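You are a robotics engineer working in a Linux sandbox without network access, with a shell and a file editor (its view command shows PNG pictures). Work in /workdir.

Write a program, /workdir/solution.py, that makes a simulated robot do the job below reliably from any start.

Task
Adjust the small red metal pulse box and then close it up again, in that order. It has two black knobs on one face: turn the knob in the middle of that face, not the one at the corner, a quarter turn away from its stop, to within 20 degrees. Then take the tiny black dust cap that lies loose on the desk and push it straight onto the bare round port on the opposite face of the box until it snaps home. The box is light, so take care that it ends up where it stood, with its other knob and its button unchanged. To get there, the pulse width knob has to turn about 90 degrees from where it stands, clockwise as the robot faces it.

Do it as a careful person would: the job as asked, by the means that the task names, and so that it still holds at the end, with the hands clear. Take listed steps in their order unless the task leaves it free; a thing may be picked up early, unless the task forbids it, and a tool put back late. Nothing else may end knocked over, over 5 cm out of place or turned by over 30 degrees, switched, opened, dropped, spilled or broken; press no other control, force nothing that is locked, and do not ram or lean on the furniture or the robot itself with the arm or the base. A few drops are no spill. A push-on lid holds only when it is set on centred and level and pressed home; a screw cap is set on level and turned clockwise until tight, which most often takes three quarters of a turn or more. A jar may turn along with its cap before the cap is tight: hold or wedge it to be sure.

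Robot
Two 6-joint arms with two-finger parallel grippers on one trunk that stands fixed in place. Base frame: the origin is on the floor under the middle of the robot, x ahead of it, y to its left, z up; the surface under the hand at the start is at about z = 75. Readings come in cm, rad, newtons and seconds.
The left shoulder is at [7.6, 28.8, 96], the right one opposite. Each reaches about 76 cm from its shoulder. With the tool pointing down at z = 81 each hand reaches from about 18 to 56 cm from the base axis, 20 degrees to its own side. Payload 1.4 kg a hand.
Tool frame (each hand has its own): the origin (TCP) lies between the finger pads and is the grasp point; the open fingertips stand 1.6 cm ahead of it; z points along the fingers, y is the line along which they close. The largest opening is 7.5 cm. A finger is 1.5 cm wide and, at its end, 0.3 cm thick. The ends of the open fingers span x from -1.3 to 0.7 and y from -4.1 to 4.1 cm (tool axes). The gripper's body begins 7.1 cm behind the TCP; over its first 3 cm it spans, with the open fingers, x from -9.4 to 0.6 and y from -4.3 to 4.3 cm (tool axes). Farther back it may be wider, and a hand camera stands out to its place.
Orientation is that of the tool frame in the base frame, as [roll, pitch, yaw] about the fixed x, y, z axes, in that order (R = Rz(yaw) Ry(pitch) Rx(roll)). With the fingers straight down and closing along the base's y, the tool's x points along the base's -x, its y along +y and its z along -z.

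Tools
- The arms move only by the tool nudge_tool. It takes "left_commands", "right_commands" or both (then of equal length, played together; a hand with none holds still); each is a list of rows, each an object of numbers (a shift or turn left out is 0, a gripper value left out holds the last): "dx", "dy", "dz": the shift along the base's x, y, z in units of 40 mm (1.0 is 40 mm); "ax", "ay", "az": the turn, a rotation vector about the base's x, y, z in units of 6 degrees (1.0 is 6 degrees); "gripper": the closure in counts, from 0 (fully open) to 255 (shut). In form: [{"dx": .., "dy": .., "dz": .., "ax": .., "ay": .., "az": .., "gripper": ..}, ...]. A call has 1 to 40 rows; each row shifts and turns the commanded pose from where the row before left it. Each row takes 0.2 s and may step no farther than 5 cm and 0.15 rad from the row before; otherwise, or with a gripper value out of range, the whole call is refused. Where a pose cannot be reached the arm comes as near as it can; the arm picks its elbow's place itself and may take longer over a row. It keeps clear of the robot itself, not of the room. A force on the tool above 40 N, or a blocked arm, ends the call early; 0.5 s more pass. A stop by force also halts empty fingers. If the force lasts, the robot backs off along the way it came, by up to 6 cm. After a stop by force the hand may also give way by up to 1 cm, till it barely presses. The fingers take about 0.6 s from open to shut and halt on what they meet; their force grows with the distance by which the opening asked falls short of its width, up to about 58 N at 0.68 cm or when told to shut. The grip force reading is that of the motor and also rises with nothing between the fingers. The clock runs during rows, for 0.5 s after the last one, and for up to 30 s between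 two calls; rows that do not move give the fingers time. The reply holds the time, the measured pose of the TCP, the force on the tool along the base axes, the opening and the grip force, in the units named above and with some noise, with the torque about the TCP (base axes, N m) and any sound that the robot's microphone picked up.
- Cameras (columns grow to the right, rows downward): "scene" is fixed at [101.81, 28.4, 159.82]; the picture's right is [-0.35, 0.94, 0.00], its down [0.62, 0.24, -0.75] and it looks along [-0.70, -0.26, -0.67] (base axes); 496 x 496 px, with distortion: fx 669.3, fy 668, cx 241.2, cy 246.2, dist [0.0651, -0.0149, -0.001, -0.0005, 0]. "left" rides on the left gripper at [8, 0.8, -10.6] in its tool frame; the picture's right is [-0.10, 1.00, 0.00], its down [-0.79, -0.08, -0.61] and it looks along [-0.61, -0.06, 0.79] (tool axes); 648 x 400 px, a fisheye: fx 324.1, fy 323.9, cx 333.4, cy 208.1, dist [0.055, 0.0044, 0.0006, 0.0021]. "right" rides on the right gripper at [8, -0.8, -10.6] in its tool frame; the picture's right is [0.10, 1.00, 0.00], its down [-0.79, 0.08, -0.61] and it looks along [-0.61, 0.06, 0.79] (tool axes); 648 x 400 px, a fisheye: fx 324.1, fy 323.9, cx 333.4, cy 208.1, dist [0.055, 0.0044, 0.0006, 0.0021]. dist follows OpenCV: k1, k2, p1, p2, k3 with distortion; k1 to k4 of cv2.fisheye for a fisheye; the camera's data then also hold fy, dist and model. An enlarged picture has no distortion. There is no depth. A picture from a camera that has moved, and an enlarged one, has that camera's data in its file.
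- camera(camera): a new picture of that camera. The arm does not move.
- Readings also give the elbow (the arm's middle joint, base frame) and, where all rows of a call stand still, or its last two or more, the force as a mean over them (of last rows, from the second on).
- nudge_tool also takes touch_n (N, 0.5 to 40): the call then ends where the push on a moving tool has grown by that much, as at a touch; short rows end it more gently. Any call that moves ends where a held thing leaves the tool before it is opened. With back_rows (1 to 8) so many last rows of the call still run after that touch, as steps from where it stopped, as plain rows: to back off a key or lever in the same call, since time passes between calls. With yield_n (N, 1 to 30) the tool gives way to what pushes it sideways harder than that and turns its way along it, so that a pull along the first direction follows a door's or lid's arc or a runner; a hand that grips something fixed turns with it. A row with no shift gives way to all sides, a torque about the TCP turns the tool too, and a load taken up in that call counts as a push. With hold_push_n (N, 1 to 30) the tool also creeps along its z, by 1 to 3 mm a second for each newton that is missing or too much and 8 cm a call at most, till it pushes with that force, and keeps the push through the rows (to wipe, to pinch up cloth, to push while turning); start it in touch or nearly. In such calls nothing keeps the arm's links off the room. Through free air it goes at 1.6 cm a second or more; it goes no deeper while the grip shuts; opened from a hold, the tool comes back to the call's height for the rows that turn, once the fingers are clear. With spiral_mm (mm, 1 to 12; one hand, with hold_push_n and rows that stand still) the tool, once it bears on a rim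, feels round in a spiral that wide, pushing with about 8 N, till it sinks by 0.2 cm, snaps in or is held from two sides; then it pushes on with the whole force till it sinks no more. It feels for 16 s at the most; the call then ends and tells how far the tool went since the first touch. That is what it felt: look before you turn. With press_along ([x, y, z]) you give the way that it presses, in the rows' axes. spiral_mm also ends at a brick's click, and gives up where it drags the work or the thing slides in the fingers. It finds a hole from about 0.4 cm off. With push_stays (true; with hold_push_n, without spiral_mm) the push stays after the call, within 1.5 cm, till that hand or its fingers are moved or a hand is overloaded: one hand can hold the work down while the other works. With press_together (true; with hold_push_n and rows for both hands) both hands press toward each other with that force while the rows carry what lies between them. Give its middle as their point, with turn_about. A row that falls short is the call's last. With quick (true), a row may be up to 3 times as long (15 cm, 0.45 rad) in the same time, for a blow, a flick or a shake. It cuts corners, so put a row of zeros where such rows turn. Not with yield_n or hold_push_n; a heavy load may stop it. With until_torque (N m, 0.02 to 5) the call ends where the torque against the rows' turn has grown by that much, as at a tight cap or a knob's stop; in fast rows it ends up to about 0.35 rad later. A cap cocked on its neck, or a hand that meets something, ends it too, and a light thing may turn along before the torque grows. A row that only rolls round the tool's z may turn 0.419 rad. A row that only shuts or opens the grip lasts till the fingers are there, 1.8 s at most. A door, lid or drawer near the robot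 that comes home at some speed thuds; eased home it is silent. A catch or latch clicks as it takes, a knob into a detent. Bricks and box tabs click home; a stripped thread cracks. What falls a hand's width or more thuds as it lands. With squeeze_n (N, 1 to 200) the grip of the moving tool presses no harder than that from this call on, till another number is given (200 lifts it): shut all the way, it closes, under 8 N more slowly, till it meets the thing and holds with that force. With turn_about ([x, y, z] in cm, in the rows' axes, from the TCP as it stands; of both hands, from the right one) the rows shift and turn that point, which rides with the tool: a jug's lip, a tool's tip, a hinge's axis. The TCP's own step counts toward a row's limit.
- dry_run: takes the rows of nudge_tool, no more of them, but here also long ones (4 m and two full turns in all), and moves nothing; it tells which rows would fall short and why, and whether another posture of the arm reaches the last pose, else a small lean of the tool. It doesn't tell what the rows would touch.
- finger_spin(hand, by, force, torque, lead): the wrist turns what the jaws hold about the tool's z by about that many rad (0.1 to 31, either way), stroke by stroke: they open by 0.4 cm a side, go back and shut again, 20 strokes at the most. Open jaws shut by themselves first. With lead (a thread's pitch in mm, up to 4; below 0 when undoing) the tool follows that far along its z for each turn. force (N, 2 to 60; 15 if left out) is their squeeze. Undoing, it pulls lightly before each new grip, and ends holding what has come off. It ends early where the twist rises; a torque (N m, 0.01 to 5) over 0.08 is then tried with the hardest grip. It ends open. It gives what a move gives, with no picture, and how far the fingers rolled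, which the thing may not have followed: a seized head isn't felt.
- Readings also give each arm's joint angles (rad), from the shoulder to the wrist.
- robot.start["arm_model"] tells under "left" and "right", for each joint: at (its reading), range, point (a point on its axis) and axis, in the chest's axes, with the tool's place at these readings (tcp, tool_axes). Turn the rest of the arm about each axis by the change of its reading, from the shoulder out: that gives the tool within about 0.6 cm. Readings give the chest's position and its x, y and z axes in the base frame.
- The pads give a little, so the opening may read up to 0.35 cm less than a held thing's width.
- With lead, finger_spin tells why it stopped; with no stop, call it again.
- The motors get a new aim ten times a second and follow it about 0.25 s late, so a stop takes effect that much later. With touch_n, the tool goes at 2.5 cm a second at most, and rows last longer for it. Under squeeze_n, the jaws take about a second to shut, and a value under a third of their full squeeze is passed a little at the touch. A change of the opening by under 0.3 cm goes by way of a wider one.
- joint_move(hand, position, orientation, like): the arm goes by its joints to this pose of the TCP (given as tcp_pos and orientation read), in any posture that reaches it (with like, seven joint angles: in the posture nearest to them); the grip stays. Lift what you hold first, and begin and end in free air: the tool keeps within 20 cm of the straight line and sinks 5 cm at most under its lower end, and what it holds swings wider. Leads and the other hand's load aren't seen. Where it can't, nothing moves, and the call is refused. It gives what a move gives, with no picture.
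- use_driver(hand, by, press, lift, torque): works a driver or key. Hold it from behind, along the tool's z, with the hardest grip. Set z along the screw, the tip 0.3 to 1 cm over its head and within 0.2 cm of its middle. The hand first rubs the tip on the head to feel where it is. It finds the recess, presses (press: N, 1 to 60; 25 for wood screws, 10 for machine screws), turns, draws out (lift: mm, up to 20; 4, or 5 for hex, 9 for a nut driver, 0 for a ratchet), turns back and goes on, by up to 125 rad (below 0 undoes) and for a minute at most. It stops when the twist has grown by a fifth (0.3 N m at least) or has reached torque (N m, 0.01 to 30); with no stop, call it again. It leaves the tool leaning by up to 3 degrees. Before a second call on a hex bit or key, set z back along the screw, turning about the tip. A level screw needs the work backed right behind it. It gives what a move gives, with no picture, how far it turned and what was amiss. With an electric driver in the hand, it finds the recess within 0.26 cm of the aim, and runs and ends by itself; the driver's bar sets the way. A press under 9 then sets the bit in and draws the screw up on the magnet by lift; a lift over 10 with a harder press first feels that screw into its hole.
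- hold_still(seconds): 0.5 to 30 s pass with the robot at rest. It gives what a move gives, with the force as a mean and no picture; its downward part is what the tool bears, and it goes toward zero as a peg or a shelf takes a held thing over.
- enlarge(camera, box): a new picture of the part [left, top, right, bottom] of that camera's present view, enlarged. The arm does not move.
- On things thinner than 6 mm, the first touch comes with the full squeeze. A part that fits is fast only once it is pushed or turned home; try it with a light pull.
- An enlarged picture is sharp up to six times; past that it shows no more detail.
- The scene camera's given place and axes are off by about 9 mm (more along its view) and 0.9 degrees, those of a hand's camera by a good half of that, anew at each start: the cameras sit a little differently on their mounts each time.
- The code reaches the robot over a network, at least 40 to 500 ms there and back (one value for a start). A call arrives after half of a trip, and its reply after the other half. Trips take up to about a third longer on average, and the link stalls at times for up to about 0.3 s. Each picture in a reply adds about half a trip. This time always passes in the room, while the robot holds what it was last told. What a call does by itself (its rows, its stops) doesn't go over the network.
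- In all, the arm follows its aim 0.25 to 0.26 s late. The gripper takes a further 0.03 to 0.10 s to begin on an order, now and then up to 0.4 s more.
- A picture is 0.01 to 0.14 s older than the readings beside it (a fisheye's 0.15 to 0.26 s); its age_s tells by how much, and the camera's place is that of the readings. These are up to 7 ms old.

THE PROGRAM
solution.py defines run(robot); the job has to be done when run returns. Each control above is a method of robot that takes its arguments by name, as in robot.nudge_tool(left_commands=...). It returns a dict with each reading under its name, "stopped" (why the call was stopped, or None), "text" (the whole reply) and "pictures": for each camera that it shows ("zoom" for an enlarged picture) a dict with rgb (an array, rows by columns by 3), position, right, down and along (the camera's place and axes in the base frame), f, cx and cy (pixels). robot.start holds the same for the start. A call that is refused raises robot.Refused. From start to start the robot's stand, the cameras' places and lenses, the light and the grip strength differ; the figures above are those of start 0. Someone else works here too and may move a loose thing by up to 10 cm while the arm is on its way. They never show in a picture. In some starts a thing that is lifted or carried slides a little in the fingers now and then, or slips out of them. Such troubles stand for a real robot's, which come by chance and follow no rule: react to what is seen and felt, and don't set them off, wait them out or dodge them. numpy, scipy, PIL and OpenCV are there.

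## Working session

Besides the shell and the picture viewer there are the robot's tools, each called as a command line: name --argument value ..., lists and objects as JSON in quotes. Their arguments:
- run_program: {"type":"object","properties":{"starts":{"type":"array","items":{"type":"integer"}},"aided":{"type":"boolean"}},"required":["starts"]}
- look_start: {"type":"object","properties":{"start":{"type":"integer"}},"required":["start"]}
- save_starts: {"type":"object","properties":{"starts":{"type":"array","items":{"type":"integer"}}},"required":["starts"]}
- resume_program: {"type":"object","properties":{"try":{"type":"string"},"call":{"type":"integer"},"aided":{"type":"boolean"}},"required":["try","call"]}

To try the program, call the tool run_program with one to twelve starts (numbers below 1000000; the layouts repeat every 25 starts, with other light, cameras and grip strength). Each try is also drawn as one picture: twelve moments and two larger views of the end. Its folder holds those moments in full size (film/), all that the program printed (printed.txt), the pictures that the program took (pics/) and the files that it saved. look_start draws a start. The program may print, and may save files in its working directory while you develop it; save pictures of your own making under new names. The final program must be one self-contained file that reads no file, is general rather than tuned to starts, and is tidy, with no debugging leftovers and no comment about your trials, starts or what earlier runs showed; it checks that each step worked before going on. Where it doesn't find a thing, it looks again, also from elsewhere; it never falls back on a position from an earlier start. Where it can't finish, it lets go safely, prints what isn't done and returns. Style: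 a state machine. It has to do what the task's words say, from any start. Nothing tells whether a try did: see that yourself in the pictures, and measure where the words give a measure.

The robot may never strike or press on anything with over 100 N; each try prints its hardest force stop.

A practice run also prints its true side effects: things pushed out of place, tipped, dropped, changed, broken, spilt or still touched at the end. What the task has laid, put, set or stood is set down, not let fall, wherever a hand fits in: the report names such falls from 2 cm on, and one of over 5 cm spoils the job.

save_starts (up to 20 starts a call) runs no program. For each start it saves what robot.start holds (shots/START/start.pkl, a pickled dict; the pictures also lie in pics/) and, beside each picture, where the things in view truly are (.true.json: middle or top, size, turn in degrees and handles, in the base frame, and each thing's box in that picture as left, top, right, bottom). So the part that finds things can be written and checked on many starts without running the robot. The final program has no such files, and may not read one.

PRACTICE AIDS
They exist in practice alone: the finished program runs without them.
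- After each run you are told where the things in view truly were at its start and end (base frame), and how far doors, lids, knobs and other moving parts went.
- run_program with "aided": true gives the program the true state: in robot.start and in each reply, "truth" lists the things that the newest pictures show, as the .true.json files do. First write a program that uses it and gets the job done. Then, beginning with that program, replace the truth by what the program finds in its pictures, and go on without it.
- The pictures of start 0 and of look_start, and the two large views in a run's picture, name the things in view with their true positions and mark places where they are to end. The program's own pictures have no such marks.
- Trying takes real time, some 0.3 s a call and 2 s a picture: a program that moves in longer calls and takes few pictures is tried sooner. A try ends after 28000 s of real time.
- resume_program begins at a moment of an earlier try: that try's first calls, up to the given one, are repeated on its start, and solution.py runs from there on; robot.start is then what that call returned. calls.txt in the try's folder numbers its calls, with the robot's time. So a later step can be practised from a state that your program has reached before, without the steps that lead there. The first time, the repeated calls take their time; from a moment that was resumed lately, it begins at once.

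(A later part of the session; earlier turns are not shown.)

run_program --starts '[100,101,102,103,104,105,106,107,108,109,110,111]' --aided false

```text
start 100: the program ran to its end; ended at 301 s after 144 calls; force stops 0; side effects: none; picture: runs/025_start100/film.png
truly, at the start (base frame, cm): pulse width knob middle [30.8, -8.0, 76.2], turned to 0.0 degrees (shut 0.0, open 270.0); pulse box fibre port middle [36.3, -9.8, 76.2], turned 90.0 degrees; green plug middle [39.0, 5.9, 75.3], turned -143.0 degrees; red pulse box middle [33.5, -8.1, 76.1], turned 0.0 degrees; gate transformer board middle [32.9, -0.7, 76.4], turned -5.0 degrees; pulse rate knob middle [30.9, -6.4, 76.2], turned to 0.0 degrees (shut 0.0, open 270.0); pulse box power button middle [36.0, -8.5, 76.2], slid to -0.0 (shut 0.0, open 0.2); transformer wire middle [37.6, 1.5, 75.3]; transformer wire middle [37.8, 1.4, 75.3]; driver dust cap middle [41.0, 1.2, 75.8], turned -89.0 degrees; pulse box dust cap middle [47.0, 10.0, 75.5], turned 180.0 degrees; driver board middle [44.5, 1.0, 76.0], turned 1.0 degrees; 4A gate lead plug middle [49.8, 0.3, 75.3], turned 160.0 degrees; 3A gate lead plug middle [50.3, -1.0, 75.3], turned 137.0 degrees; 2A gate lead plug middle [52.3, -1.3, 75.3], turned -38.0 degrees; 1A gate lead plug middle [52.1, -3.0, 75.3], turned 155.0 degrees
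truly, at the end (base frame, cm): pulse width knob middle [30.8, -8.0, 76.2], turned to 90.2 degrees (shut 0.0, open 270.0); pulse box fibre port middle [36.2, -9.7, 76.2], turned 89.0 degrees; pulse box power button middle [35.9, -8.5, 76.2], slid to -0.0 (shut 0.0, open 0.2); red pulse box middle [33.5, -8.0, 76.1], turned -1.0 degrees; pulse box dust cap middle [36.6, -9.7, 76.2], turned -91.0 degrees; pulse rate knob middle [30.8, -6.3, 76.2], turned to 0.0 degrees (shut 0.0, open 270.0); gate transformer board middle [32.9, -0.7, 76.4], turned -5.0 degrees; transformer wire middle [37.8, 1.4, 75.3]; transformer wire middle [37.6, 1.5, 75.3]; driver dust cap middle [41.0, 1.2, 75.8], turned -89.0 degrees; driver board middle [44.5, 1.0, 76.0], turned 1.0 degrees; green plug middle [39.0, 5.9, 75.3], turned -143.0 degrees; 3A gate lead plug middle [50.3, -1.0, 75.3], turned 137.0 degrees; 4A gate lead plug middle [49.8, 0.3, 75.3], turned 160.0 degrees; 1A gate lead plug middle [52.1, -3.0, 75.3], turned 155.0 degrees; audio jack plug middle [52.9, -3.5, 76.0], turned -5.0 degrees
truly, parts that move: pulse width knob turns from 0 (shut) to 270 (open) degrees: 0 at the start, 0 to 90.2 on the way, 90.2 at the end; pulse rate knob turns from 0 (shut) to 270 (open) degrees: 0 at the start, 0 to 0 on the way, 0 at the end; pulse box power button slides from 0 (shut) to 2 (open) mm: -0 at the start, -0 to -0 on the way, -0 at the end
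The knob is turned, the cap is on and the box is in its place.

start 101: the program ran to its end; ended at 256 s after 144 calls; force stops 0; side effects: none; picture: runs/025_start101/film.png
truly, at the start (base frame, cm): pulse width knob middle [35.8, -13.0, 76.2], turned to 0.0 degrees (shut 0.0, open 270.0); pulse box fibre port middle [41.3, -14.8, 76.2], turned 90.0 degrees; red pulse box middle [38.5, -13.1, 76.1], turned 0.0 degrees; pulse rate knob middle [35.9, -11.4, 76.2], turned to 0.0 degrees (shut 0.0, open 270.0); gate transformer board middle [37.9, -5.7, 76.4], turned -5.0 degrees; transformer wire middle [42.6, -3.5, 75.3]; transformer wire middle [42.8, -3.6, 75.3]; driver dust cap middle [46.0, -3.8, 75.8], turned -89.0 degrees; driver board middle [49.5, -4.0, 76.0], turned 1.0 degrees; green plug middle [44.0, 0.9, 75.3], turned -143.0 degrees; 3A gate lead plug middle [55.3, -6.0, 75.3], turned 137.0 degrees; 4A gate lead plug middle [54.8, -4.7, 75.3], turned 160.0 degrees; black twist tie middle [58.5, -13.1, 75.5]; 1A gate lead plug middle [57.1, -8.0, 75.3], turned 155.0 degrees; audio jack plug middle [57.9, -8.5, 76.0], turned -5.0 degrees; white phono tail middle [59.4, -12.6, 75.5]
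truly, at the end (base frame, cm): pulse width knob middle [35.3, -13.2, 76.2], turned to 90.3 degrees (shut 0.0, open 270.0); pulse box fibre port middle [40.8, -14.9, 76.2], turned 90.0 degrees; pulse box power button middle [40.5, -13.6, 76.2], slid to -0.0 (shut 0.0, open 0.2); red pulse box middle [38.0, -13.2, 76.1], turned 0.0 degrees; pulse box dust cap middle [41.2, -14.9, 76.2], turned -90.0 degrees; pulse rate knob middle [35.3, -11.6, 76.2], turned to 0.0 degrees (shut 0.0, open 270.0); gate transformer board middle [37.9, -5.7, 76.4], turned -5.0 degrees; transformer wire middle [42.8, -3.6, 75.3]; transformer wire middle [42.6, -3.5, 75.3]; driver dust cap middle [46.0, -3.8, 75.8], turned -89.0 degrees; driver board middle [49.5, -4.0, 76.0], turned 1.0 degrees; green plug middle [44.0, 0.9, 75.3], turned -143.0 degrees; 3A gate lead plug middle [55.3, -6.0, 75.3], turned 137.0 degrees; 4A gate lead plug middle [54.8, -4.7, 75.3], turned 160.0 degrees; 1A gate lead plug middle [57.1, -8.0, 75.3], turned 155.0 degrees; audio jack plug middle [57.9, -8.5, 76.0], turned -5.0 degrees
truly, parts that move: pulse width knob turns from 0 (shut) to 270 (open) degrees: 0 at the start, 0 to 90.3 on the way, 90.3 at the end; pulse rate knob turns from 0 (shut) to 270 (open) degrees: 0 at the start, 0 to 0 on the way, 0 at the end; pulse box power button slides from 0 (shut) to 2 (open) mm: -0 at the start, -0 to -0 on the way, -0 at the end
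The knob is turned, the cap is on and the box is in its place.

start 102: the program ran to its end; ended at 294 s after 139 calls; force stops 0; side effects: none; picture: runs/025_start102/film.png
truly, at the start (base frame, cm): pulse width knob middle [35.8, -8.0, 76.2], turned to 0.0 degrees (shut 0.0, open 270.0); pulse box fibre port middle [41.3, -9.8, 76.2], turned 90.0 degrees; gate transformer board middle [37.9, -0.7, 76.4], turned -5.0 degrees; green plug middle [44.0, 5.9, 75.3], turned -143.0 degrees; transformer wire middle [42.6, 1.5, 75.3]; transformer wire middle [42.8, 1.4, 75.3]; driver dust cap middle [46.0, 1.2, 75.8], turned -88.0 degrees; pulse rate knob middle [35.9, -6.4, 76.2], turned to 0.0 degrees (shut 0.0, open 270.0); pulse box dust cap middle [52.0, 10.0, 75.5], turned -180.0 degrees; driver board middle [49.5, 1.0, 76.0], turned 2.0 degrees; red pulse box middle [38.5, -8.1, 76.1], turned 0.0 degrees; 4A gate lead plug middle [54.8, 0.3, 75.3], turned 160.0 degrees; 3A gate lead plug middle [55.3, -1.0, 75.3], turned 137.0 degrees; 2A gate lead plug middle [57.3, -1.3, 75.3], turned -38.0 degrees; 1A gate lead plug middle [57.1, -3.0, 75.3], turned 155.0 degrees; audio jack plug middle [57.9, -3.4, 76.0], turned -5.0 degrees
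truly, at the end (base frame, cm): pulse width knob middle [35.6, -7.7, 76.2], turned to 90.0 degrees (shut 0.0, open 270.0); pulse box fibre port middle [41.1, -9.5, 76.2], turned 90.0 degrees; pulse box power button middle [40.8, -8.2, 76.2], slid to -0.0 (shut 0.0, open 0.2); pulse box dust cap middle [41.5, -9.5, 76.2], turned -90.0 degrees; red pulse box middle [38.3, -7.8, 76.1], turned 0.0 degrees; pulse rate knob middle [35.6, -6.1, 76.2], turned to 0.0 degrees (shut 0.0, open 270.0); gate transformer board middle [37.9, -0.7, 76.4], turned -5.0 degrees; transformer wire middle [42.8, 1.4, 75.3]; transformer wire middle [42.6, 1.5, 75.3]; driver dust cap middle [46.0, 1.2, 75.8], turned -88.0 degrees; driver board middle [49.5, 1.0, 76.0], turned 2.0 degrees; green plug middle [44.0, 5.9, 75.3], turned -143.0 degrees; 3A gate lead plug middle [55.3, -1.0, 75.3], turned 137.0 degrees; 4A gate lead plug middle [54.8, 0.3, 75.3], turned 160.0 degrees; 1A gate lead plug middle [57.1, -3.0, 75.3], turned 155.0 degrees; audio jack plug middle [57.9, -3.4, 76.0], turned -5.0 degrees
truly, parts that move: pulse width knob turns from 0 (shut) to 270 (open) degrees: 0 at the start, 0 to 90 on the way, 90 at the end; pulse rate knob turns from 0 (shut) to 270 (open) degrees: 0 at the start, 0 to 0 on the way, 0 at the end; phase switch slides from 0 (shut) to 2 (open) mm: 0 at the start, 0 to 0 on the way, 0 at the end; pulse box power button slides from 0 (shut) to 2 (open) mm: -0 at the start, -0 to -0 on the way, -0 at the end
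The knob is turned, the cap is on and the box is in its place.

start 103: the program ran to its end; ended at 350 s after 170 calls; force stops 0; side effects: none; picture: runs/025_start103/film.png
truly, at the start (base frame, cm): pulse width knob middle [30.8, -8.0, 76.2], turned to 0.0 degrees (shut 0.0, open 270.0); pulse box fibre port middle [36.3, -9.8, 76.2], turned 90.0 degrees; green plug middle [39.0, 5.9, 75.3], turned -143.0 degrees; pulse box dust cap middle [47.0, 10.0, 75.5], turned 180.0 degrees; red pulse box middle [33.5, -8.1, 76.1], turned 0.0 degrees; transformer wire middle [37.6, 1.5, 75.3]; transformer wire middle [37.8, 1.4, 75.3]; driver dust cap middle [41.0, 1.2, 75.8], turned -89.0 degrees; pulse rate knob middle [30.9, -6.4, 76.2], turned to 0.0 degrees (shut 0.0, open 270.0); gate transformer board middle [32.9, -0.7, 76.4], turned -5.0 degrees; driver board middle [44.5, 1.0, 76.0], turned 1.0 degrees; 4A gate lead plug middle [49.8, 0.3, 75.3], turned 160.0 degrees; 3A gate lead plug middle [50.3, -1.0, 75.3], turned 137.0 degrees; yellow-ringed fibre plug's bayonet sleeve middle [56.2, -12.6, 75.9], turned to 0.0 degrees (shut 90.0, open 0.0); 2A gate lead plug middle [52.3, -1.3, 75.3], turned -38.0 degrees; white phono tail middle [54.4, -7.6, 75.5]
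truly, at the end (base frame, cm): pulse width knob middle [30.6, -7.9, 76.2], turned to 89.3 degrees (shut 0.0, open 270.0); pulse box fibre port middle [36.1, -9.6, 76.2], turned 90.0 degrees; pulse box power button middle [35.8, -8.3, 76.2], slid to -0.0 (shut 0.0, open 0.2); red pulse box middle [33.3, -7.9, 76.1], turned 0.0 degrees; pulse box dust cap middle [36.5, -9.6, 76.2], turned -90.0 degrees; pulse rate knob middle [30.6, -6.3, 76.2], turned to 0.0 degrees (shut 0.0, open 270.0); gate transformer board middle [32.9, -0.7, 76.4], turned -5.0 degrees; transformer wire middle [37.8, 1.4, 75.3]; transformer wire middle [37.6, 1.5, 75.3]; driver dust cap middle [41.0, 1.2, 75.8], turned -89.0 degrees; driver board middle [44.5, 1.0, 76.0], turned 1.0 degrees; green plug middle [39.0, 5.9, 75.3], turned -143.0 degrees; 3A gate lead plug middle [50.3, -1.0, 75.3], turned 137.0 degrees; 4A gate lead plug middle [49.8, 0.3, 75.3], turned 160.0 degrees; 1A gate lead plug middle [52.1, -3.0, 75.3], turned 155.0 degrees; audio jack plug middle [52.9, -3.5, 76.0], turned -5.0 degrees
truly, parts that move: pulse width knob turns from 0 (shut) to 270 (open) degrees: 0 at the start, 0 to 89.3 on the way, 89.3 at the end; pulse rate knob turns from 0 (shut) to 270 (open) degrees: 0 at the start, 0 to 0 on the way, 0 at the end; yellow-ringed fibre plug's bayonet sleeve turns from 90 (shut) to 0 (open) degrees: 0 at the start, 0 to 0 on the way, 0 at the end; pulse box power button slides from 0 (shut) to 2 (open) mm: -0 at the start, -0 to -0 on the way, -0 at the end
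Setback: the box slid down in the fingers.
Setback: the right hand lost what it held.
The knob is turned, the cap is on and the box is in its place.

start 104: the program ran to its end; ended at 77 s after 60 calls; force stops 0; side effects: none; picture: runs/025_start104/film.png
truly, at the start (base frame, cm): pulse width knob middle [35.8, -13.0, 76.2], turned to 0.0 degrees (shut 0.0, open 270.0); pulse box fibre port middle [41.3, -14.8, 76.2], turned 90.0 degrees; red pulse box middle [38.5, -13.1, 76.1], turned 0.0 degrees; pulse rate knob middle [35.9, -11.4, 76.2], turned to 0.0 degrees (shut 0.0, open 270.0); pulse box power button middle [41.0, -13.5, 76.2], slid to -0.0 (shut 0.0, open 0.2); gate transformer board middle [37.9, -5.7, 76.4], turned -5.0 degrees; green plug middle [44.0, 0.9, 75.3], turned -143.0 degrees; transformer wire middle [42.6, -3.5, 75.3]; transformer wire middle [42.8, -3.6, 75.3]; driver dust cap middle [46.0, -3.8, 75.8], turned -89.0 degrees; driver board middle [49.5, -4.0, 76.0], turned 1.0 degrees; pulse box dust cap middle [52.0, 5.0, 75.5], turned 180.0 degrees; 4A gate lead plug middle [54.8, -4.7, 75.3], turned 160.0 degrees; white phono tail middle [59.4, -12.6, 75.5]; audio jack plug middle [57.9, -8.5, 76.0], turned -5.0 degrees; yellow-ringed fibre plug middle [62.4, -17.4, 75.8], turned 96.0 degrees
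truly, at the end (base frame, cm): pulse width knob middle [35.8, -13.0, 76.2], turned to 0.0 degrees (shut 0.0, open 270.0); pulse box fibre port middle [41.3, -14.8, 76.2], turned 90.0 degrees; red pulse box middle [38.5, -13.1, 76.1], turned 0.0 degrees; pulse rate knob middle [35.9, -11.4, 76.2], turned to 0.0 degrees (shut 0.0, open 270.0); pulse box power button middle [41.0, -13.5, 76.2], slid to -0.0 (shut 0.0, open 0.2); gate transformer board middle [37.9, -5.7, 76.4], turned -5.0 degrees; green plug middle [44.0, 0.9, 75.3], turned -143.0 degrees; transformer wire middle [42.6, -3.5, 75.3]; transformer wire middle [42.8, -3.6, 75.3]; driver dust cap middle [46.0, -3.8, 75.8], turned -89.0 degrees; driver board middle [49.5, -4.0, 76.0], turned 1.0 degrees; pulse box dust cap middle [52.0, 5.0, 75.5], turned 180.0 degrees; 4A gate lead plug middle [54.8, -4.7, 75.3], turned 160.0 degrees; white phono tail middle [59.4, -12.6, 75.5]; audio jack plug middle [57.9, -8.5, 76.0], turned -5.0 degrees; yellow-ringed fibre plug middle [62.4, -17.4, 75.8], turned 96.0 degrees
truly, parts that move: pulse width knob turns from 0 (shut) to 270 (open) degrees: 0 at the start, 0 to 0 on the way, 0 at the end; pulse rate knob turns from 0 (shut) to 270 (open) degrees: 0 at the start, 0 to 0 on the way, 0 at the end; pulse box power button slides from 0 (shut) to 2 (open) mm: -0 at the start, -0 to -0 on the way, -0 at the end
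Setback: the right arm cannot reach [ 39.  -11.6  84.2].
Setback: the right arm cannot reach [ 39.  -11.6  84.2].
Setback: the right arm cannot reach [ 39.  -11.6  84.2].
Setback: the right arm cannot reach [ 39.  -11.6  84.2].
Setback: the right arm cannot reach [ 39.  -11.6  84.2].
Setback: the right arm cannot reach [ 39.  -11.6  84.2].
Setback: the right arm cannot reach [ 39.  -11.6  84.2].
Setback: the right arm cannot reach [ 39.  -11.6  84.2].
Setback: the right arm cannot reach [ 39.  -11.6  84.2].
Setback: the right arm cannot reach [ 39.  -11.6  84.2].
Setback: the right arm cannot reach [ 39.  -11.6  84.2].
Setback: the right arm cannot reach [ 39.  -11.6  84.2].
Setback: the right arm cannot reach [ 39.  -11.6  84.2].
Setback: the right arm cannot reach [ 39.  -11.6  84.2].
Setback: the right arm cannot reach [ 39.  -11.6  84.2].
Not done: turning the knob, pushing the cap on, the last check.

start 105: the program ran to its end; ended at 248 s after 135 calls; force stops 0; side effects: none; picture: runs/025_start105/film.png
truly, at the start (base frame, cm): pulse width knob middle [35.8, -8.0, 76.2], turned to 0.0 degrees (shut 0.0, open 270.0); pulse box fibre port middle [41.3, -9.8, 76.2], turned 90.0 degrees; gate transformer board middle [37.9, -0.7, 76.4], turned -5.0 degrees; green plug middle [44.0, 5.9, 75.3], turned -143.0 degrees; transformer wire middle [42.6, 1.5, 75.3]; transformer wire middle [42.8, 1.4, 75.3]; driver dust cap middle [46.0, 1.2, 75.8], turned -89.0 degrees; pulse rate knob middle [35.9, -6.4, 76.2], turned to 0.0 degrees (shut 0.0, open 270.0); red pulse box middle [38.5, -8.1, 76.1], turned 0.0 degrees; pulse box power button middle [41.0, -8.5, 76.2], slid to -0.0 (shut 0.0, open 0.2); pulse box dust cap middle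 [52.0, 10.0, 75.5], turned 180.0 degrees; driver board middle [49.5, 1.0, 76.0], turned 1.0 degrees; 4A gate lead plug middle [54.8, 0.3, 75.3], turned 160.0 degrees; 3A gate lead plug middle [55.3, -1.0, 75.3], turned 137.0 degrees; audio jack plug middle [57.9, -3.5, 76.0], turned -5.0 degrees; white phono plug middle [59.5, -3.5, 75.9], turned -26.0 degrees
truly, at the end (base frame, cm): pulse width knob middle [35.8, -8.0, 76.2], turned to 90.5 degrees (shut 0.0, open 270.0); pulse box fibre port middle [41.3, -9.7, 76.2], turned 89.0 degrees; pulse box power button middle [41.0, -8.4, 76.2], slid to -0.0 (shut 0.0, open 0.2); pulse box dust cap middle [41.7, -9.7, 76.2], turned -91.0 degrees; red pulse box middle [38.5, -8.0, 76.1], turned -1.0 degrees; pulse rate knob middle [35.8, -6.3, 76.2], turned to 0.0 degrees (shut 0.0, open 270.0); gate transformer board middle [37.9, -0.7, 76.4], turned -5.0 degrees; transformer wire middle [42.8, 1.4, 75.3]; transformer wire middle [42.6, 1.5, 75.3]; driver dust cap middle [46.0, 1.2, 75.8], turned -89.0 degrees; driver board middle [49.5, 1.0, 76.0], turned 1.0 degrees; green plug middle [44.0, 5.9, 75.3], turned -143.0 degrees; 3A gate lead plug middle [55.3, -1.0, 75.3], turned 137.0 degrees; 4A gate lead plug middle [54.8, 0.3, 75.3], turned 160.0 degrees; 1A gate lead plug middle [57.1, -3.0, 75.3], turned 155.0 degrees; audio jack plug middle [57.9, -3.5, 76.0], turned -5.0 degrees
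truly, parts that move: pulse width knob turns from 0 (shut) to 270 (open) degrees: 0 at the start, 0 to 90.5 on the way, 90.5 at the end; pulse rate knob turns from 0 (shut) to 270 (open) degrees: 0 at the start, 0 to 0 on the way, 0 at the end; pulse box power button slides from 0 (shut) to 2 (open) mm: -0 at the start, -0 to -0 on the way, -0 at the end
The knob is turned, the cap is on and the box is in its place.

start 106: the program ran to its end; ended at 259 s after 133 calls; force stops 0; side effects: none; picture: runs/025_start106/film.png
truly, at the start (base frame, cm): pulse width knob middle [30.8, -8.0, 76.2], turned to 0.0 degrees (shut 0.0, open 270.0); pulse box fibre port middle [36.3, -9.8, 76.2], turned 90.0 degrees; green plug middle [39.0, 5.9, 75.3], turned -143.0 degrees; pulse box dust cap middle [47.0, 10.0, 75.5], turned 180.0 degrees; transformer wire middle [37.6, 1.5, 75.3]; transformer wire middle [37.8, 1.4, 75.3]; driver dust cap middle [41.0, 1.2, 75.8], turned -89.0 degrees; gate transformer board middle [32.9, -0.7, 76.4], turned -5.0 degrees; driver board middle [44.5, 1.0, 76.0], turned 1.0 degrees; red pulse box middle [33.5, -8.1, 76.1], turned 0.0 degrees; 4A gate lead plug middle [49.8, 0.3, 75.3], turned 160.0 degrees; pulse rate knob middle [30.9, -6.4, 76.2], turned to 0.0 degrees (shut 0.0, open 270.0); 3A gate lead plug middle [50.3, -1.0, 75.3], turned 137.0 degrees; 2A gate lead plug middle [52.3, -1.3, 75.3], turned -38.0 degrees; audio jack plug middle [52.9, -3.5, 76.0], turned -5.0 degrees; white phono plug middle [54.5, -3.5, 75.9], turned -26.0 degrees
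truly, at the end (base frame, cm): pulse width knob middle [30.7, -7.9, 76.2], turned to 90.8 degrees (shut 0.0, open 270.0); pulse box fibre port middle [36.2, -9.6, 76.2], turned 90.0 degrees; pulse box power button middle [35.9, -8.3, 76.2], slid to -0.0 (shut 0.0, open 0.2); pulse box dust cap middle [36.6, -9.6, 76.2], turned -90.0 degrees; red pulse box middle [33.4, -8.0, 76.1], turned 0.0 degrees; pulse rate knob middle [30.7, -6.3, 76.2], turned to 0.0 degrees (shut 0.0, open 270.0); gate transformer board middle [32.9, -0.7, 76.4], turned -5.0 degrees; transformer wire middle [37.8, 1.4, 75.3]; transformer wire middle [37.6, 1.5, 75.3]; driver dust cap middle [41.0, 1.2, 75.8], turned -89.0 degrees; driver board middle [44.5, 1.0, 76.0], turned 1.0 degrees; green plug middle [39.0, 5.9, 75.3], turned -143.0 degrees; 3A gate lead plug middle [50.3, -1.0, 75.3], turned 137.0 degrees; 4A gate lead plug middle [49.8, 0.3, 75.3], turned 160.0 degrees; 1A gate lead plug middle [52.1, -3.0, 75.3], turned 155.0 degrees; audio jack plug middle [52.9, -3.5, 76.0], turned -5.0 degrees
truly, parts that move: pulse width knob turns from 0 (shut) to 270 (open) degrees: 0 at the start, 0 to 90.8 on the way, 90.8 at the end; pulse rate knob turns from 0 (shut) to 270 (open) degrees: 0 at the start, 0 to 0 on the way, 0 at the end; pulse box power button slides from 0 (shut) to 2 (open) mm: -0 at the start, -0 to -0 on the way, -0 at the end; phase switch slides from 0 (shut) to 2 (open) mm: 0 at the start, 0 to 0 on the way, 0 at the end
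The knob is turned, the cap is on and the box is in its place.

start 107: the program ran to its end; ended at 267 s after 147 calls; force stops 0; side effects: none; picture: runs/025_start107/film.png
truly, at the start (base frame, cm): pulse width knob middle [35.8, -13.0, 76.2], turned to 0.0 degrees (shut 0.0, open 270.0); pulse box fibre port middle [41.3, -14.8, 76.2], turned 90.0 degrees; pulse rate knob middle [35.9, -11.4, 76.2], turned to 0.0 degrees (shut 0.0, open 270.0); red pulse box middle [38.5, -13.1, 76.1], turned 0.0 degrees; pulse box power button middle [41.0, -13.5, 76.2], slid to -0.0 (shut 0.0, open 0.2); gate transformer board middle [37.9, -5.7, 76.4], turned -5.0 degrees; transformer wire middle [42.6, -3.5, 75.3]; transformer wire middle [42.8, -3.6, 75.3]; green plug middle [44.0, 0.9, 75.3], turned -143.0 degrees; driver dust cap middle [46.0, -3.8, 75.8], turned -89.0 degrees; driver board middle [49.5, -4.0, 76.0], turned 1.0 degrees; pulse box dust cap middle [52.0, 5.0, 75.5], turned 180.0 degrees; 3A gate lead plug middle [55.3, -6.0, 75.3], turned 137.0 degrees; 4A gate lead plug middle [54.8, -4.7, 75.3], turned 160.0 degrees; 1A gate lead plug middle [57.1, -8.0, 75.3], turned 155.0 degrees; audio jack plug middle [57.9, -8.5, 76.0], turned -5.0 degrees
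truly, at the end (base frame, cm): pulse width knob middle [35.8, -13.1, 76.2], turned to 90.1 degrees (shut 0.0, open 270.0); pulse box fibre port middle [41.3, -14.9, 76.2], turned 89.0 degrees; pulse box power button middle [41.0, -13.6, 76.2], slid to -0.0 (shut 0.0, open 0.2); red pulse box middle [38.5, -13.2, 76.1], turned -1.0 degrees; pulse box dust cap middle [41.7, -14.9, 76.2], turned -91.0 degrees; pulse rate knob middle [35.9, -11.5, 76.2], turned to 0.0 degrees (shut 0.0, open 270.0); gate transformer board middle [37.9, -5.7, 76.4], turned -5.0 degrees; transformer wire middle [42.8, -3.6, 75.3]; transformer wire middle [42.6, -3.5, 75.3]; driver dust cap middle [46.0, -3.8, 75.8], turned -89.0 degrees; driver board middle [49.5, -4.0, 76.0], turned 1.0 degrees; green plug middle [44.0, 0.9, 75.3], turned -143.0 degrees; 3A gate lead plug middle [55.3, -6.0, 75.3], turned 137.0 degrees; 4A gate lead plug middle [54.8, -4.7, 75.3], turned 160.0 degrees; 1A gate lead plug middle [57.1, -8.0, 75.3], turned 155.0 degrees; audio jack plug middle [57.9, -8.5, 76.0], turned -5.0 degrees
truly, parts that move: pulse width knob turns from 0 (shut) to 270 (open) degrees: 0 at the start, 0 to 90.1 on the way, 90.1 at the end; pulse rate knob turns from 0 (shut) to 270 (open) degrees: 0 at the start, 0 to 0 on the way, 0 at the end; pulse box power button slides from 0 (shut) to 2 (open) mm: -0 at the start, -0 to -0 on the way, -0 at the end; phase switch slides from 0 (shut) to 2 (open) mm: 0 at the start, 0 to 0 on the way, 0 at the end
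Setback: the right hand lost what it held.
The knob is turned, the cap is on and the box is in its place.

start 108: the program ran to its end; ended at 271 s after 136 calls; force stops 0; side effects: none; picture: runs/025_start108/film.png
truly, at the start (base frame, cm): pulse width knob middle [35.8, -8.0, 76.2], turned to 0.0 degrees (shut 0.0, open 270.0); pulse box fibre port middle [41.3, -9.8, 76.2], turned 90.0 degrees; red pulse box middle [38.5, -8.1, 76.1], turned 0.0 degrees; pulse box power button middle [41.0, -8.5, 76.2], slid to -0.0 (shut 0.0, open 0.2); pulse rate knob middle [35.9, -6.4, 76.2], turned to 0.0 degrees (shut 0.0, open 270.0); gate transformer board middle [37.9, -0.7, 76.4], turned -5.0 degrees; transformer wire middle [42.8, 1.4, 75.3]; transformer wire middle [42.6, 1.5, 75.3]; driver dust cap middle [46.0, 1.2, 75.8], turned -89.0 degrees; green plug middle [44.0, 5.9, 75.3], turned -143.0 degrees; driver board middle [49.5, 1.0, 76.0], turned 1.0 degrees; white phono tail middle [59.4, -7.6, 75.5]; red phono tail middle [59.6, -7.4, 75.5]; yellow-ringed fibre plug middle [62.4, -12.4, 75.8], turned 96.0 degrees; pulse box dust cap middle [52.0, 10.0, 75.5], turned 180.0 degrees; black audio lead middle [61.5, -8.4, 75.2]
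truly, at the end (base frame, cm): pulse width knob middle [35.9, -7.7, 76.2], turned to 90.5 degrees (shut 0.0, open 270.0); pulse box fibre port middle [41.4, -9.5, 76.2], turned 90.0 degrees; pulse box power button middle [41.1, -8.2, 76.2], slid to -0.0 (shut 0.0, open 0.2); red pulse box middle [38.6, -7.8, 76.1], turned 0.0 degrees; pulse box dust cap middle [41.8, -9.5, 76.2], turned -90.0 degrees; pulse rate knob middle [36.0, -6.1, 76.2], turned to 0.0 degrees (shut 0.0, open 270.0); gate transformer board middle [37.9, -0.7, 76.4], turned -5.0 degrees; transformer wire middle [42.8, 1.4, 75.3]; transformer wire middle [42.6, 1.5, 75.3]; driver dust cap middle [46.0, 1.2, 75.8], turned -89.0 degrees; driver board middle [49.5, 1.0, 76.0], turned 1.0 degrees; green plug middle [44.0, 5.9, 75.3], turned -143.0 degrees; 3A gate lead plug middle [55.3, -1.0, 75.3], turned 137.0 degrees; 4A gate lead plug middle [54.8, 0.3, 75.3], turned 160.0 degrees; 1A gate lead plug middle [57.1, -3.0, 75.3], turned 155.0 degrees; audio jack plug middle [57.9, -3.5, 76.0], turned -5.0 degrees
truly, parts that move: pulse width knob turns from 0 (shut) to 270 (open) degrees: 0 at the start, 0 to 90.5 on the way, 90.5 at the end; pulse box power button slides from 0 (shut) to 2 (open) mm: -0 at the start, -0 to -0 on the way, -0 at the end; pulse rate knob turns from 0 (shut) to 270 (open) degrees: 0 at the start, 0 to 0 on the way, 0 at the end
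The knob is turned, the cap is on and the box is in its place.

start 109: the program ran to its end; ended at 276 s after 148 calls; force stops 0; side effects: none; picture: runs/025_start109/film.png
truly, at the start (base frame, cm): pulse width knob middle [30.8, -8.0, 76.2], turned to 0.0 degrees (shut 0.0, open 270.0); pulse box fibre port middle [36.3, -9.8, 76.2], turned 90.0 degrees; pulse box power button middle [36.0, -8.5, 76.2], slid to -0.0 (shut 0.0, open 0.2); red pulse box middle [33.5, -8.1, 76.1], turned 0.0 degrees; gate transformer board middle [32.9, -0.7, 76.4], turned -5.0 degrees; pulse rate knob middle [30.9, -6.4, 76.2], turned to 0.0 degrees (shut 0.0, open 270.0); transformer wire middle [37.6, 1.5, 75.3]; transformer wire middle [37.8, 1.4, 75.3]; green plug middle [39.0, 5.9, 75.3], turned -143.0 degrees; driver dust cap middle [41.0, 1.2, 75.8], turned -89.0 degrees; driver board middle [44.5, 1.0, 76.0], turned 1.0 degrees; pulse box dust cap middle [47.0, 10.0, 75.5], turned 180.0 degrees; white phono tail middle [54.4, -7.6, 75.5]; red phono tail middle [54.6, -7.4, 75.5]; audio jack plug middle [52.9, -3.5, 76.0], turned -5.0 degrees; yellow-ringed fibre plug middle [57.4, -12.4, 75.8], turned 96.0 degrees
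truly, at the end (base frame, cm): pulse width knob middle [30.7, -8.1, 76.2], turned to 89.4 degrees (shut 0.0, open 270.0); pulse box fibre port middle [36.2, -9.9, 76.2], turned 89.0 degrees; pulse box power button middle [35.9, -8.6, 76.2], slid to -0.0 (shut 0.0, open 0.2); red pulse box middle [33.4, -8.2, 76.1], turned -1.0 degrees; pulse box dust cap middle [36.6, -9.9, 76.2], turned -91.0 degrees; pulse rate knob middle [30.8, -6.5, 76.2], turned to 0.0 degrees (shut 0.0, open 270.0); gate transformer board middle [32.9, -0.7, 76.4], turned -5.0 degrees; transformer wire middle [37.8, 1.4, 75.3]; transformer wire middle [37.6, 1.5, 75.3]; driver dust cap middle [41.0, 1.2, 75.8], turned -89.0 degrees; driver board middle [44.5, 1.0, 76.0], turned 1.0 degrees; green plug middle [39.0, 5.9, 75.3], turned -143.0 degrees; 3A gate lead plug middle [50.3, -1.0, 75.3], turned 137.0 degrees; 4A gate lead plug middle [49.8, 0.3, 75.3], turned 160.0 degrees; 1A gate lead plug middle [52.1, -3.0, 75.3], turned 155.0 degrees; audio jack plug middle [52.9, -3.5, 76.0], turned -5.0 degrees
truly, parts that move: pulse width knob turns from 0 (shut) to 270 (open) degrees: 0 at the start, 0 to 89.4 on the way, 89.4 at the end; pulse box power button slides from 0 (shut) to 2 (open) mm: -0 at the start, -0 to -0 on the way, -0 at the end; pulse rate knob turns from 0 (shut) to 270 (open) degrees: 0 at the start, 0 to 0 on the way, 0 at the end; phase switch slides from 0 (shut) to 2 (open) mm: 0 at the start, 0 to 0 on the way, 0 at the end
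Setback: the right hand lost what it held.
The knob is turned, the cap is on and the box is in its place.

start 110: the program ran to its end; ended at 247 s after 131 calls; force stops 0; side effects: none; picture: runs/025_start110/film.png
truly, at the start (base frame, cm): pulse width knob middle [35.8, -13.0, 76.2], turned to 0.0 degrees (shut 0.0, open 270.0); pulse box fibre port middle [41.3, -14.8, 76.2], turned 90.0 degrees; red pulse box middle [38.5, -13.1, 76.1], turned 0.0 degrees; pulse rate knob middle [35.9, -11.4, 76.2], turned to 0.0 degrees (shut 0.0, open 270.0); pulse box power button middle [41.0, -13.5, 76.2], slid to -0.0 (shut 0.0, open 0.2); gate transformer board middle [37.9, -5.7, 76.4], turned -5.0 degrees; transformer wire middle [42.6, -3.5, 75.3]; transformer wire middle [42.8, -3.6, 75.3]; driver dust cap middle [46.0, -3.8, 75.8], turned -89.0 degrees; green plug middle [44.0, 0.9, 75.3], turned -143.0 degrees; driver board middle [49.5, -4.0, 76.0], turned 1.0 degrees; 3A gate lead plug middle [55.3, -6.0, 75.3], turned 137.0 degrees; audio jack plug middle [57.9, -8.5, 76.0], turned -5.0 degrees; 4A gate lead plug middle [54.8, -4.7, 75.3], turned 160.0 degrees; pulse box dust cap middle [52.0, 5.0, 75.5], turned 180.0 degrees; yellow-ringed fibre plug middle [62.4, -17.4, 75.8], turned 96.0 degrees
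truly, at the end (base frame, cm): pulse width knob middle [35.8, -13.0, 76.2], turned to 90.2 degrees (shut 0.0, open 270.0); pulse box fibre port middle [41.3, -14.7, 76.2], turned 90.0 degrees; pulse box power button middle [41.0, -13.4, 76.2], slid to -0.0 (shut 0.0, open 0.2); red pulse box middle [38.5, -13.0, 76.1], turned 0.0 degrees; pulse box dust cap middle [41.7, -14.7, 76.2], turned -90.0 degrees; pulse rate knob middle [35.8, -11.4, 76.2], turned to 0.0 degrees (shut 0.0, open 270.0); gate transformer board middle [37.9, -5.7, 76.4], turned -5.0 degrees; transformer wire middle [42.8, -3.6, 75.3]; transformer wire middle [42.6, -3.5, 75.3]; driver dust cap middle [46.0, -3.8, 75.8], turned -89.0 degrees; driver board middle [49.5, -4.0, 76.0], turned 1.0 degrees; green plug middle [44.0, 0.9, 75.3], turned -143.0 degrees; 3A gate lead plug middle [55.3, -6.0, 75.3], turned 137.0 degrees; 4A gate lead plug middle [54.8, -4.7, 75.3], turned 160.0 degrees; 1A gate lead plug middle [57.1, -8.0, 75.3], turned 155.0 degrees; audio jack plug middle [57.9, -8.5, 76.0], turned -5.0 degrees
truly, parts that move: pulse width knob turns from 0 (shut) to 270 (open) degrees: 0 at the start, 0 to 90.2 on the way, 90.2 at the end; pulse rate knob turns from 0 (shut) to 270 (open) degrees: 0 at the start, 0 to 0 on the way, 0 at the end; pulse box power button slides from 0 (shut) to 2 (open) mm: -0 at the start, -0 to -0 on the way, -0 at the end
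The knob is turned, the cap is on and the box is in its place.

start 111: the program ran to its end; ended at 621 s after 417 calls; force stops 0; side effects: none; picture: runs/025_start111/film.png
truly, at the start (base frame, cm): pulse width knob middle [35.8, -8.0, 76.2], turned to 0.0 degrees (shut 0.0, open 270.0); pulse box fibre port middle [41.3, -9.8, 76.2], turned 90.0 degrees; red pulse box middle [38.5, -8.1, 76.1], turned 0.0 degrees; pulse box power button middle [41.0, -8.5, 76.2], slid to -0.0 (shut 0.0, open 0.2); pulse rate knob middle [35.9, -6.4, 76.2], turned to 0.0 degrees (shut 0.0, open 270.0); gate transformer board middle [37.9, -0.7, 76.4], turned -5.0 degrees; transformer wire middle [42.8, 1.4, 75.3]; transformer wire middle [42.6, 1.5, 75.3]; driver dust cap middle [46.0, 1.2, 75.8], turned -89.0 degrees; driver board middle [49.5, 1.0, 76.0], turned 1.0 degrees; audio jack plug middle [57.9, -3.5, 76.0], turned -5.0 degrees; 3A gate lead plug middle [55.3, -1.0, 75.3], turned 137.0 degrees; yellow-ringed fibre plug middle [62.4, -12.4, 75.8], turned 96.0 degrees; green plug middle [44.0, 5.9, 75.3], turned -143.0 degrees; 4A gate lead plug middle [54.8, 0.3, 75.3], turned 160.0 degrees; black audio lead middle [61.5, -8.4, 75.2]
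truly, at the end (base frame, cm): pulse width knob middle [35.8, -8.1, 76.2], turned to 0.0 degrees (shut 0.0, open 270.0); pulse box fibre port middle [41.3, -9.8, 76.2], turned 89.0 degrees; red pulse box middle [38.5, -8.1, 76.1], turned -1.0 degrees; pulse rate knob middle [35.8, -6.5, 76.2], turned to 0.0 degrees (shut 0.0, open 270.0); pulse box power button middle [41.0, -8.5, 76.2], slid to -0.0 (shut 0.0, open 0.2); gate transformer board middle [37.9, -0.7, 76.4], turned -5.0 degrees; transformer wire middle [42.8, 1.4, 75.3]; transformer wire middle [42.6, 1.5, 75.3]; driver dust cap middle [46.0, 1.2, 75.8], turned -89.0 degrees; driver board middle [49.5, 1.0, 76.0], turned 1.0 degrees; green plug middle [44.0, 5.9, 75.3], turned -143.0 degrees; 3A gate lead plug middle [55.3, -1.0, 75.3], turned 137.0 degrees; 4A gate lead plug middle [54.8, 0.3, 75.3], turned 160.0 degrees; 1A gate lead plug middle [57.1, -3.0, 75.3], turned 155.0 degrees; audio jack plug middle [57.9, -3.5, 76.0], turned -5.0 degrees; 2A gate lead plug middle [57.3, -1.3, 75.3], turned -38.0 degrees
truly, parts that move: pulse width knob turns from 0 (shut) to 270 (open) degrees: 0 at the start, 0 to 0 on the way, 0 at the end; pulse box power button slides from 0 (shut) to 2 (open) mm: -0 at the start, -0 to -0 on the way, -0 at the end; pulse rate knob turns from 0 (shut) to 270 (open) degrees: 0 at the start, 0 to 0 on the way, 0 at the end
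Setback: the left camera does not show its fingertips clearly.
Setback: the left camera does not show its fingertips clearly.
Setback: the left camera does not show its fingertips clearly.
Setback: the left camera does not show its fingertips clearly.
Setback: the left camera does not show its fingertips clearly.
Setback: the left camera does not show its fingertips clearly.
Setback: the left camera does not show its fingertips clearly.
Setback: the left camera does not show its fingertips clearly.
Setback: the left camera does not show its fingertips clearly.
Setback: the left camera does not show its fingertips clearly.
Setback: the left camera does not show its fingertips clearly.
Setback: the left camera does not show its fingertips clearly.
Setback: the left camera does not show its fingertips clearly.
Setback: the right hand lost what it held.
Setback: the left arm cannot reach [ 10.5  14.  110.7].
Not done: turning the knob, pushing the cap on, the last check.
```

```bash
cd /workdir && ls runs/025_start104 runs/025_start104/pics | head -60; head -30 runs/025_start104/calls.txt | cut -c1-220; ls runs/025_start111/pics | head -40; head -40 runs/025_start111/calls.txt | cut -c1-200
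```

```text
runs/025_start104:
calls.txt
film
film.png
pics
printed.txt
solution.py

runs/025_start104/pics:
000_left.json
000_left.png
000_right.json
000_right.png
000_scene.json
000_scene.png
001_right.json
001_right.png
002_zoom.json
002_zoom.png
006_right.json
006_right.png
007_zoom.json
007_zoom.png
011_right.json
011_right.png
012_zoom.json
012_zoom.png
016_right.json
016_right.png
017_zoom.json
017_zoom.png
021_right.json
021_right.png
022_zoom.json
022_zoom.png
026_right.json
026_right.png
027_zoom.json
027_zoom.png
030_right.json
030_right.png
032_zoom.json
032_zoom.png
035_right.json
035_right.png
036_zoom.json
036_zoom.png
040_right.json
040_right.png
041_zoom.json
041_zoom.png
045_right.json
045_right.png
046_zoom.json
046_zoom.png
050_right.json
050_right.png
051_zoom.json
051_zoom.png
055_right.json
1 0.4 s camera
2 1.0 s enlarge
3 4.3 s nudge_tool
4 5.4 s nudge_tool
5 5.8 s camera
6 6.3 s enlarge
7 9.5 s nudge_tool
8 10.7 s nudge_tool
9 11.1 s camera
10 11.7 s enlarge
11 14.8 s nudge_tool
12 15.9 s nudge_tool
13 16.3 s camera
14 16.8 s enlarge
15 19.8 s nudge_tool
16 21.0 s nudge_tool
17 21.4 s camera
18 21.9 s enlarge
19 25.4 s nudge_tool
20 26.5 s nudge_tool
21 26.9 s camera
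22 27.5 s enlarge
23 30.2 s nudge_tool
24 31.4 s nudge_tool
25 31.8 s camera
26 32.3 s enlarge
27 35.0 s nudge_tool
28 36.2 s nudge_tool
29 36.6 s camera
30 37.1 s enlarge
000_left.json
000_left.png
000_right.json
000_right.png
000_scene.json
000_scene.png
001_right.json
001_right.png
002_zoom.json
002_zoom.png
006_zoom.json
006_zoom.png
007_zoom.json
007_zoom.png
010_zoom.json
010_zoom.png
012_zoom.json
012_zoom.png
017_zoom.json
017_zoom.png
020_zoom.json
020_zoom.png
022_zoom.json
022_zoom.png
025_zoom.json
025_zoom.png
027_zoom.json
027_zoom.png
030_zoom.json
030_zoom.png
033_zoom.json
033_zoom.png
038_zoom.json
038_zoom.png
042_zoom.json
042_zoom.png
044_zoom.json
044_zoom.png
047_zoom.json
047_zoom.png
1 0.6 s camera
2 1.5 s enlarge
3 6.5 s nudge_tool
4 7.9 s nudge_tool
5 8.6 s enlarge
6 9.8 s enlarge
7 12.7 s nudge_tool
8 13.4 s enlarge
9 16.5 s nudge_tool
10 17.1 s enlarge
11 19.9 s nudge_tool
12 21.9 s nudge_tool
13 23.3 s nudge_tool
14 24.0 s enlarge
15 26.4 s nudge_tool
16 27.0 s enlarge
17 29.3 s nudge_tool
18 30.0 s enlarge
19 32.0 s nudge_tool
20 32.6 s enlarge
21 34.8 s nudge_tool
22 35.5 s enlarge
23 37.3 s nudge_tool
24 38.0 s enlarge
25 40.0 s nudge_tool
26 41.2 s nudge_tool
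27 41.9 s enlarge
28 44.3 s nudge_tool
29 45.8 s nudge_tool
30 47.4 s nudge_tool
31 48.1 s enlarge
32 51.3 s nudge_tool
33 52.5 s nudge_tool
34 53.2 s enlarge
35 55.9 s nudge_tool
36 56.6 s enlarge
37 59.8 s nudge_tool
38 60.4 s enlarge
39 63.4 s nudge_tool
40 65.5 s nudge_tool
```

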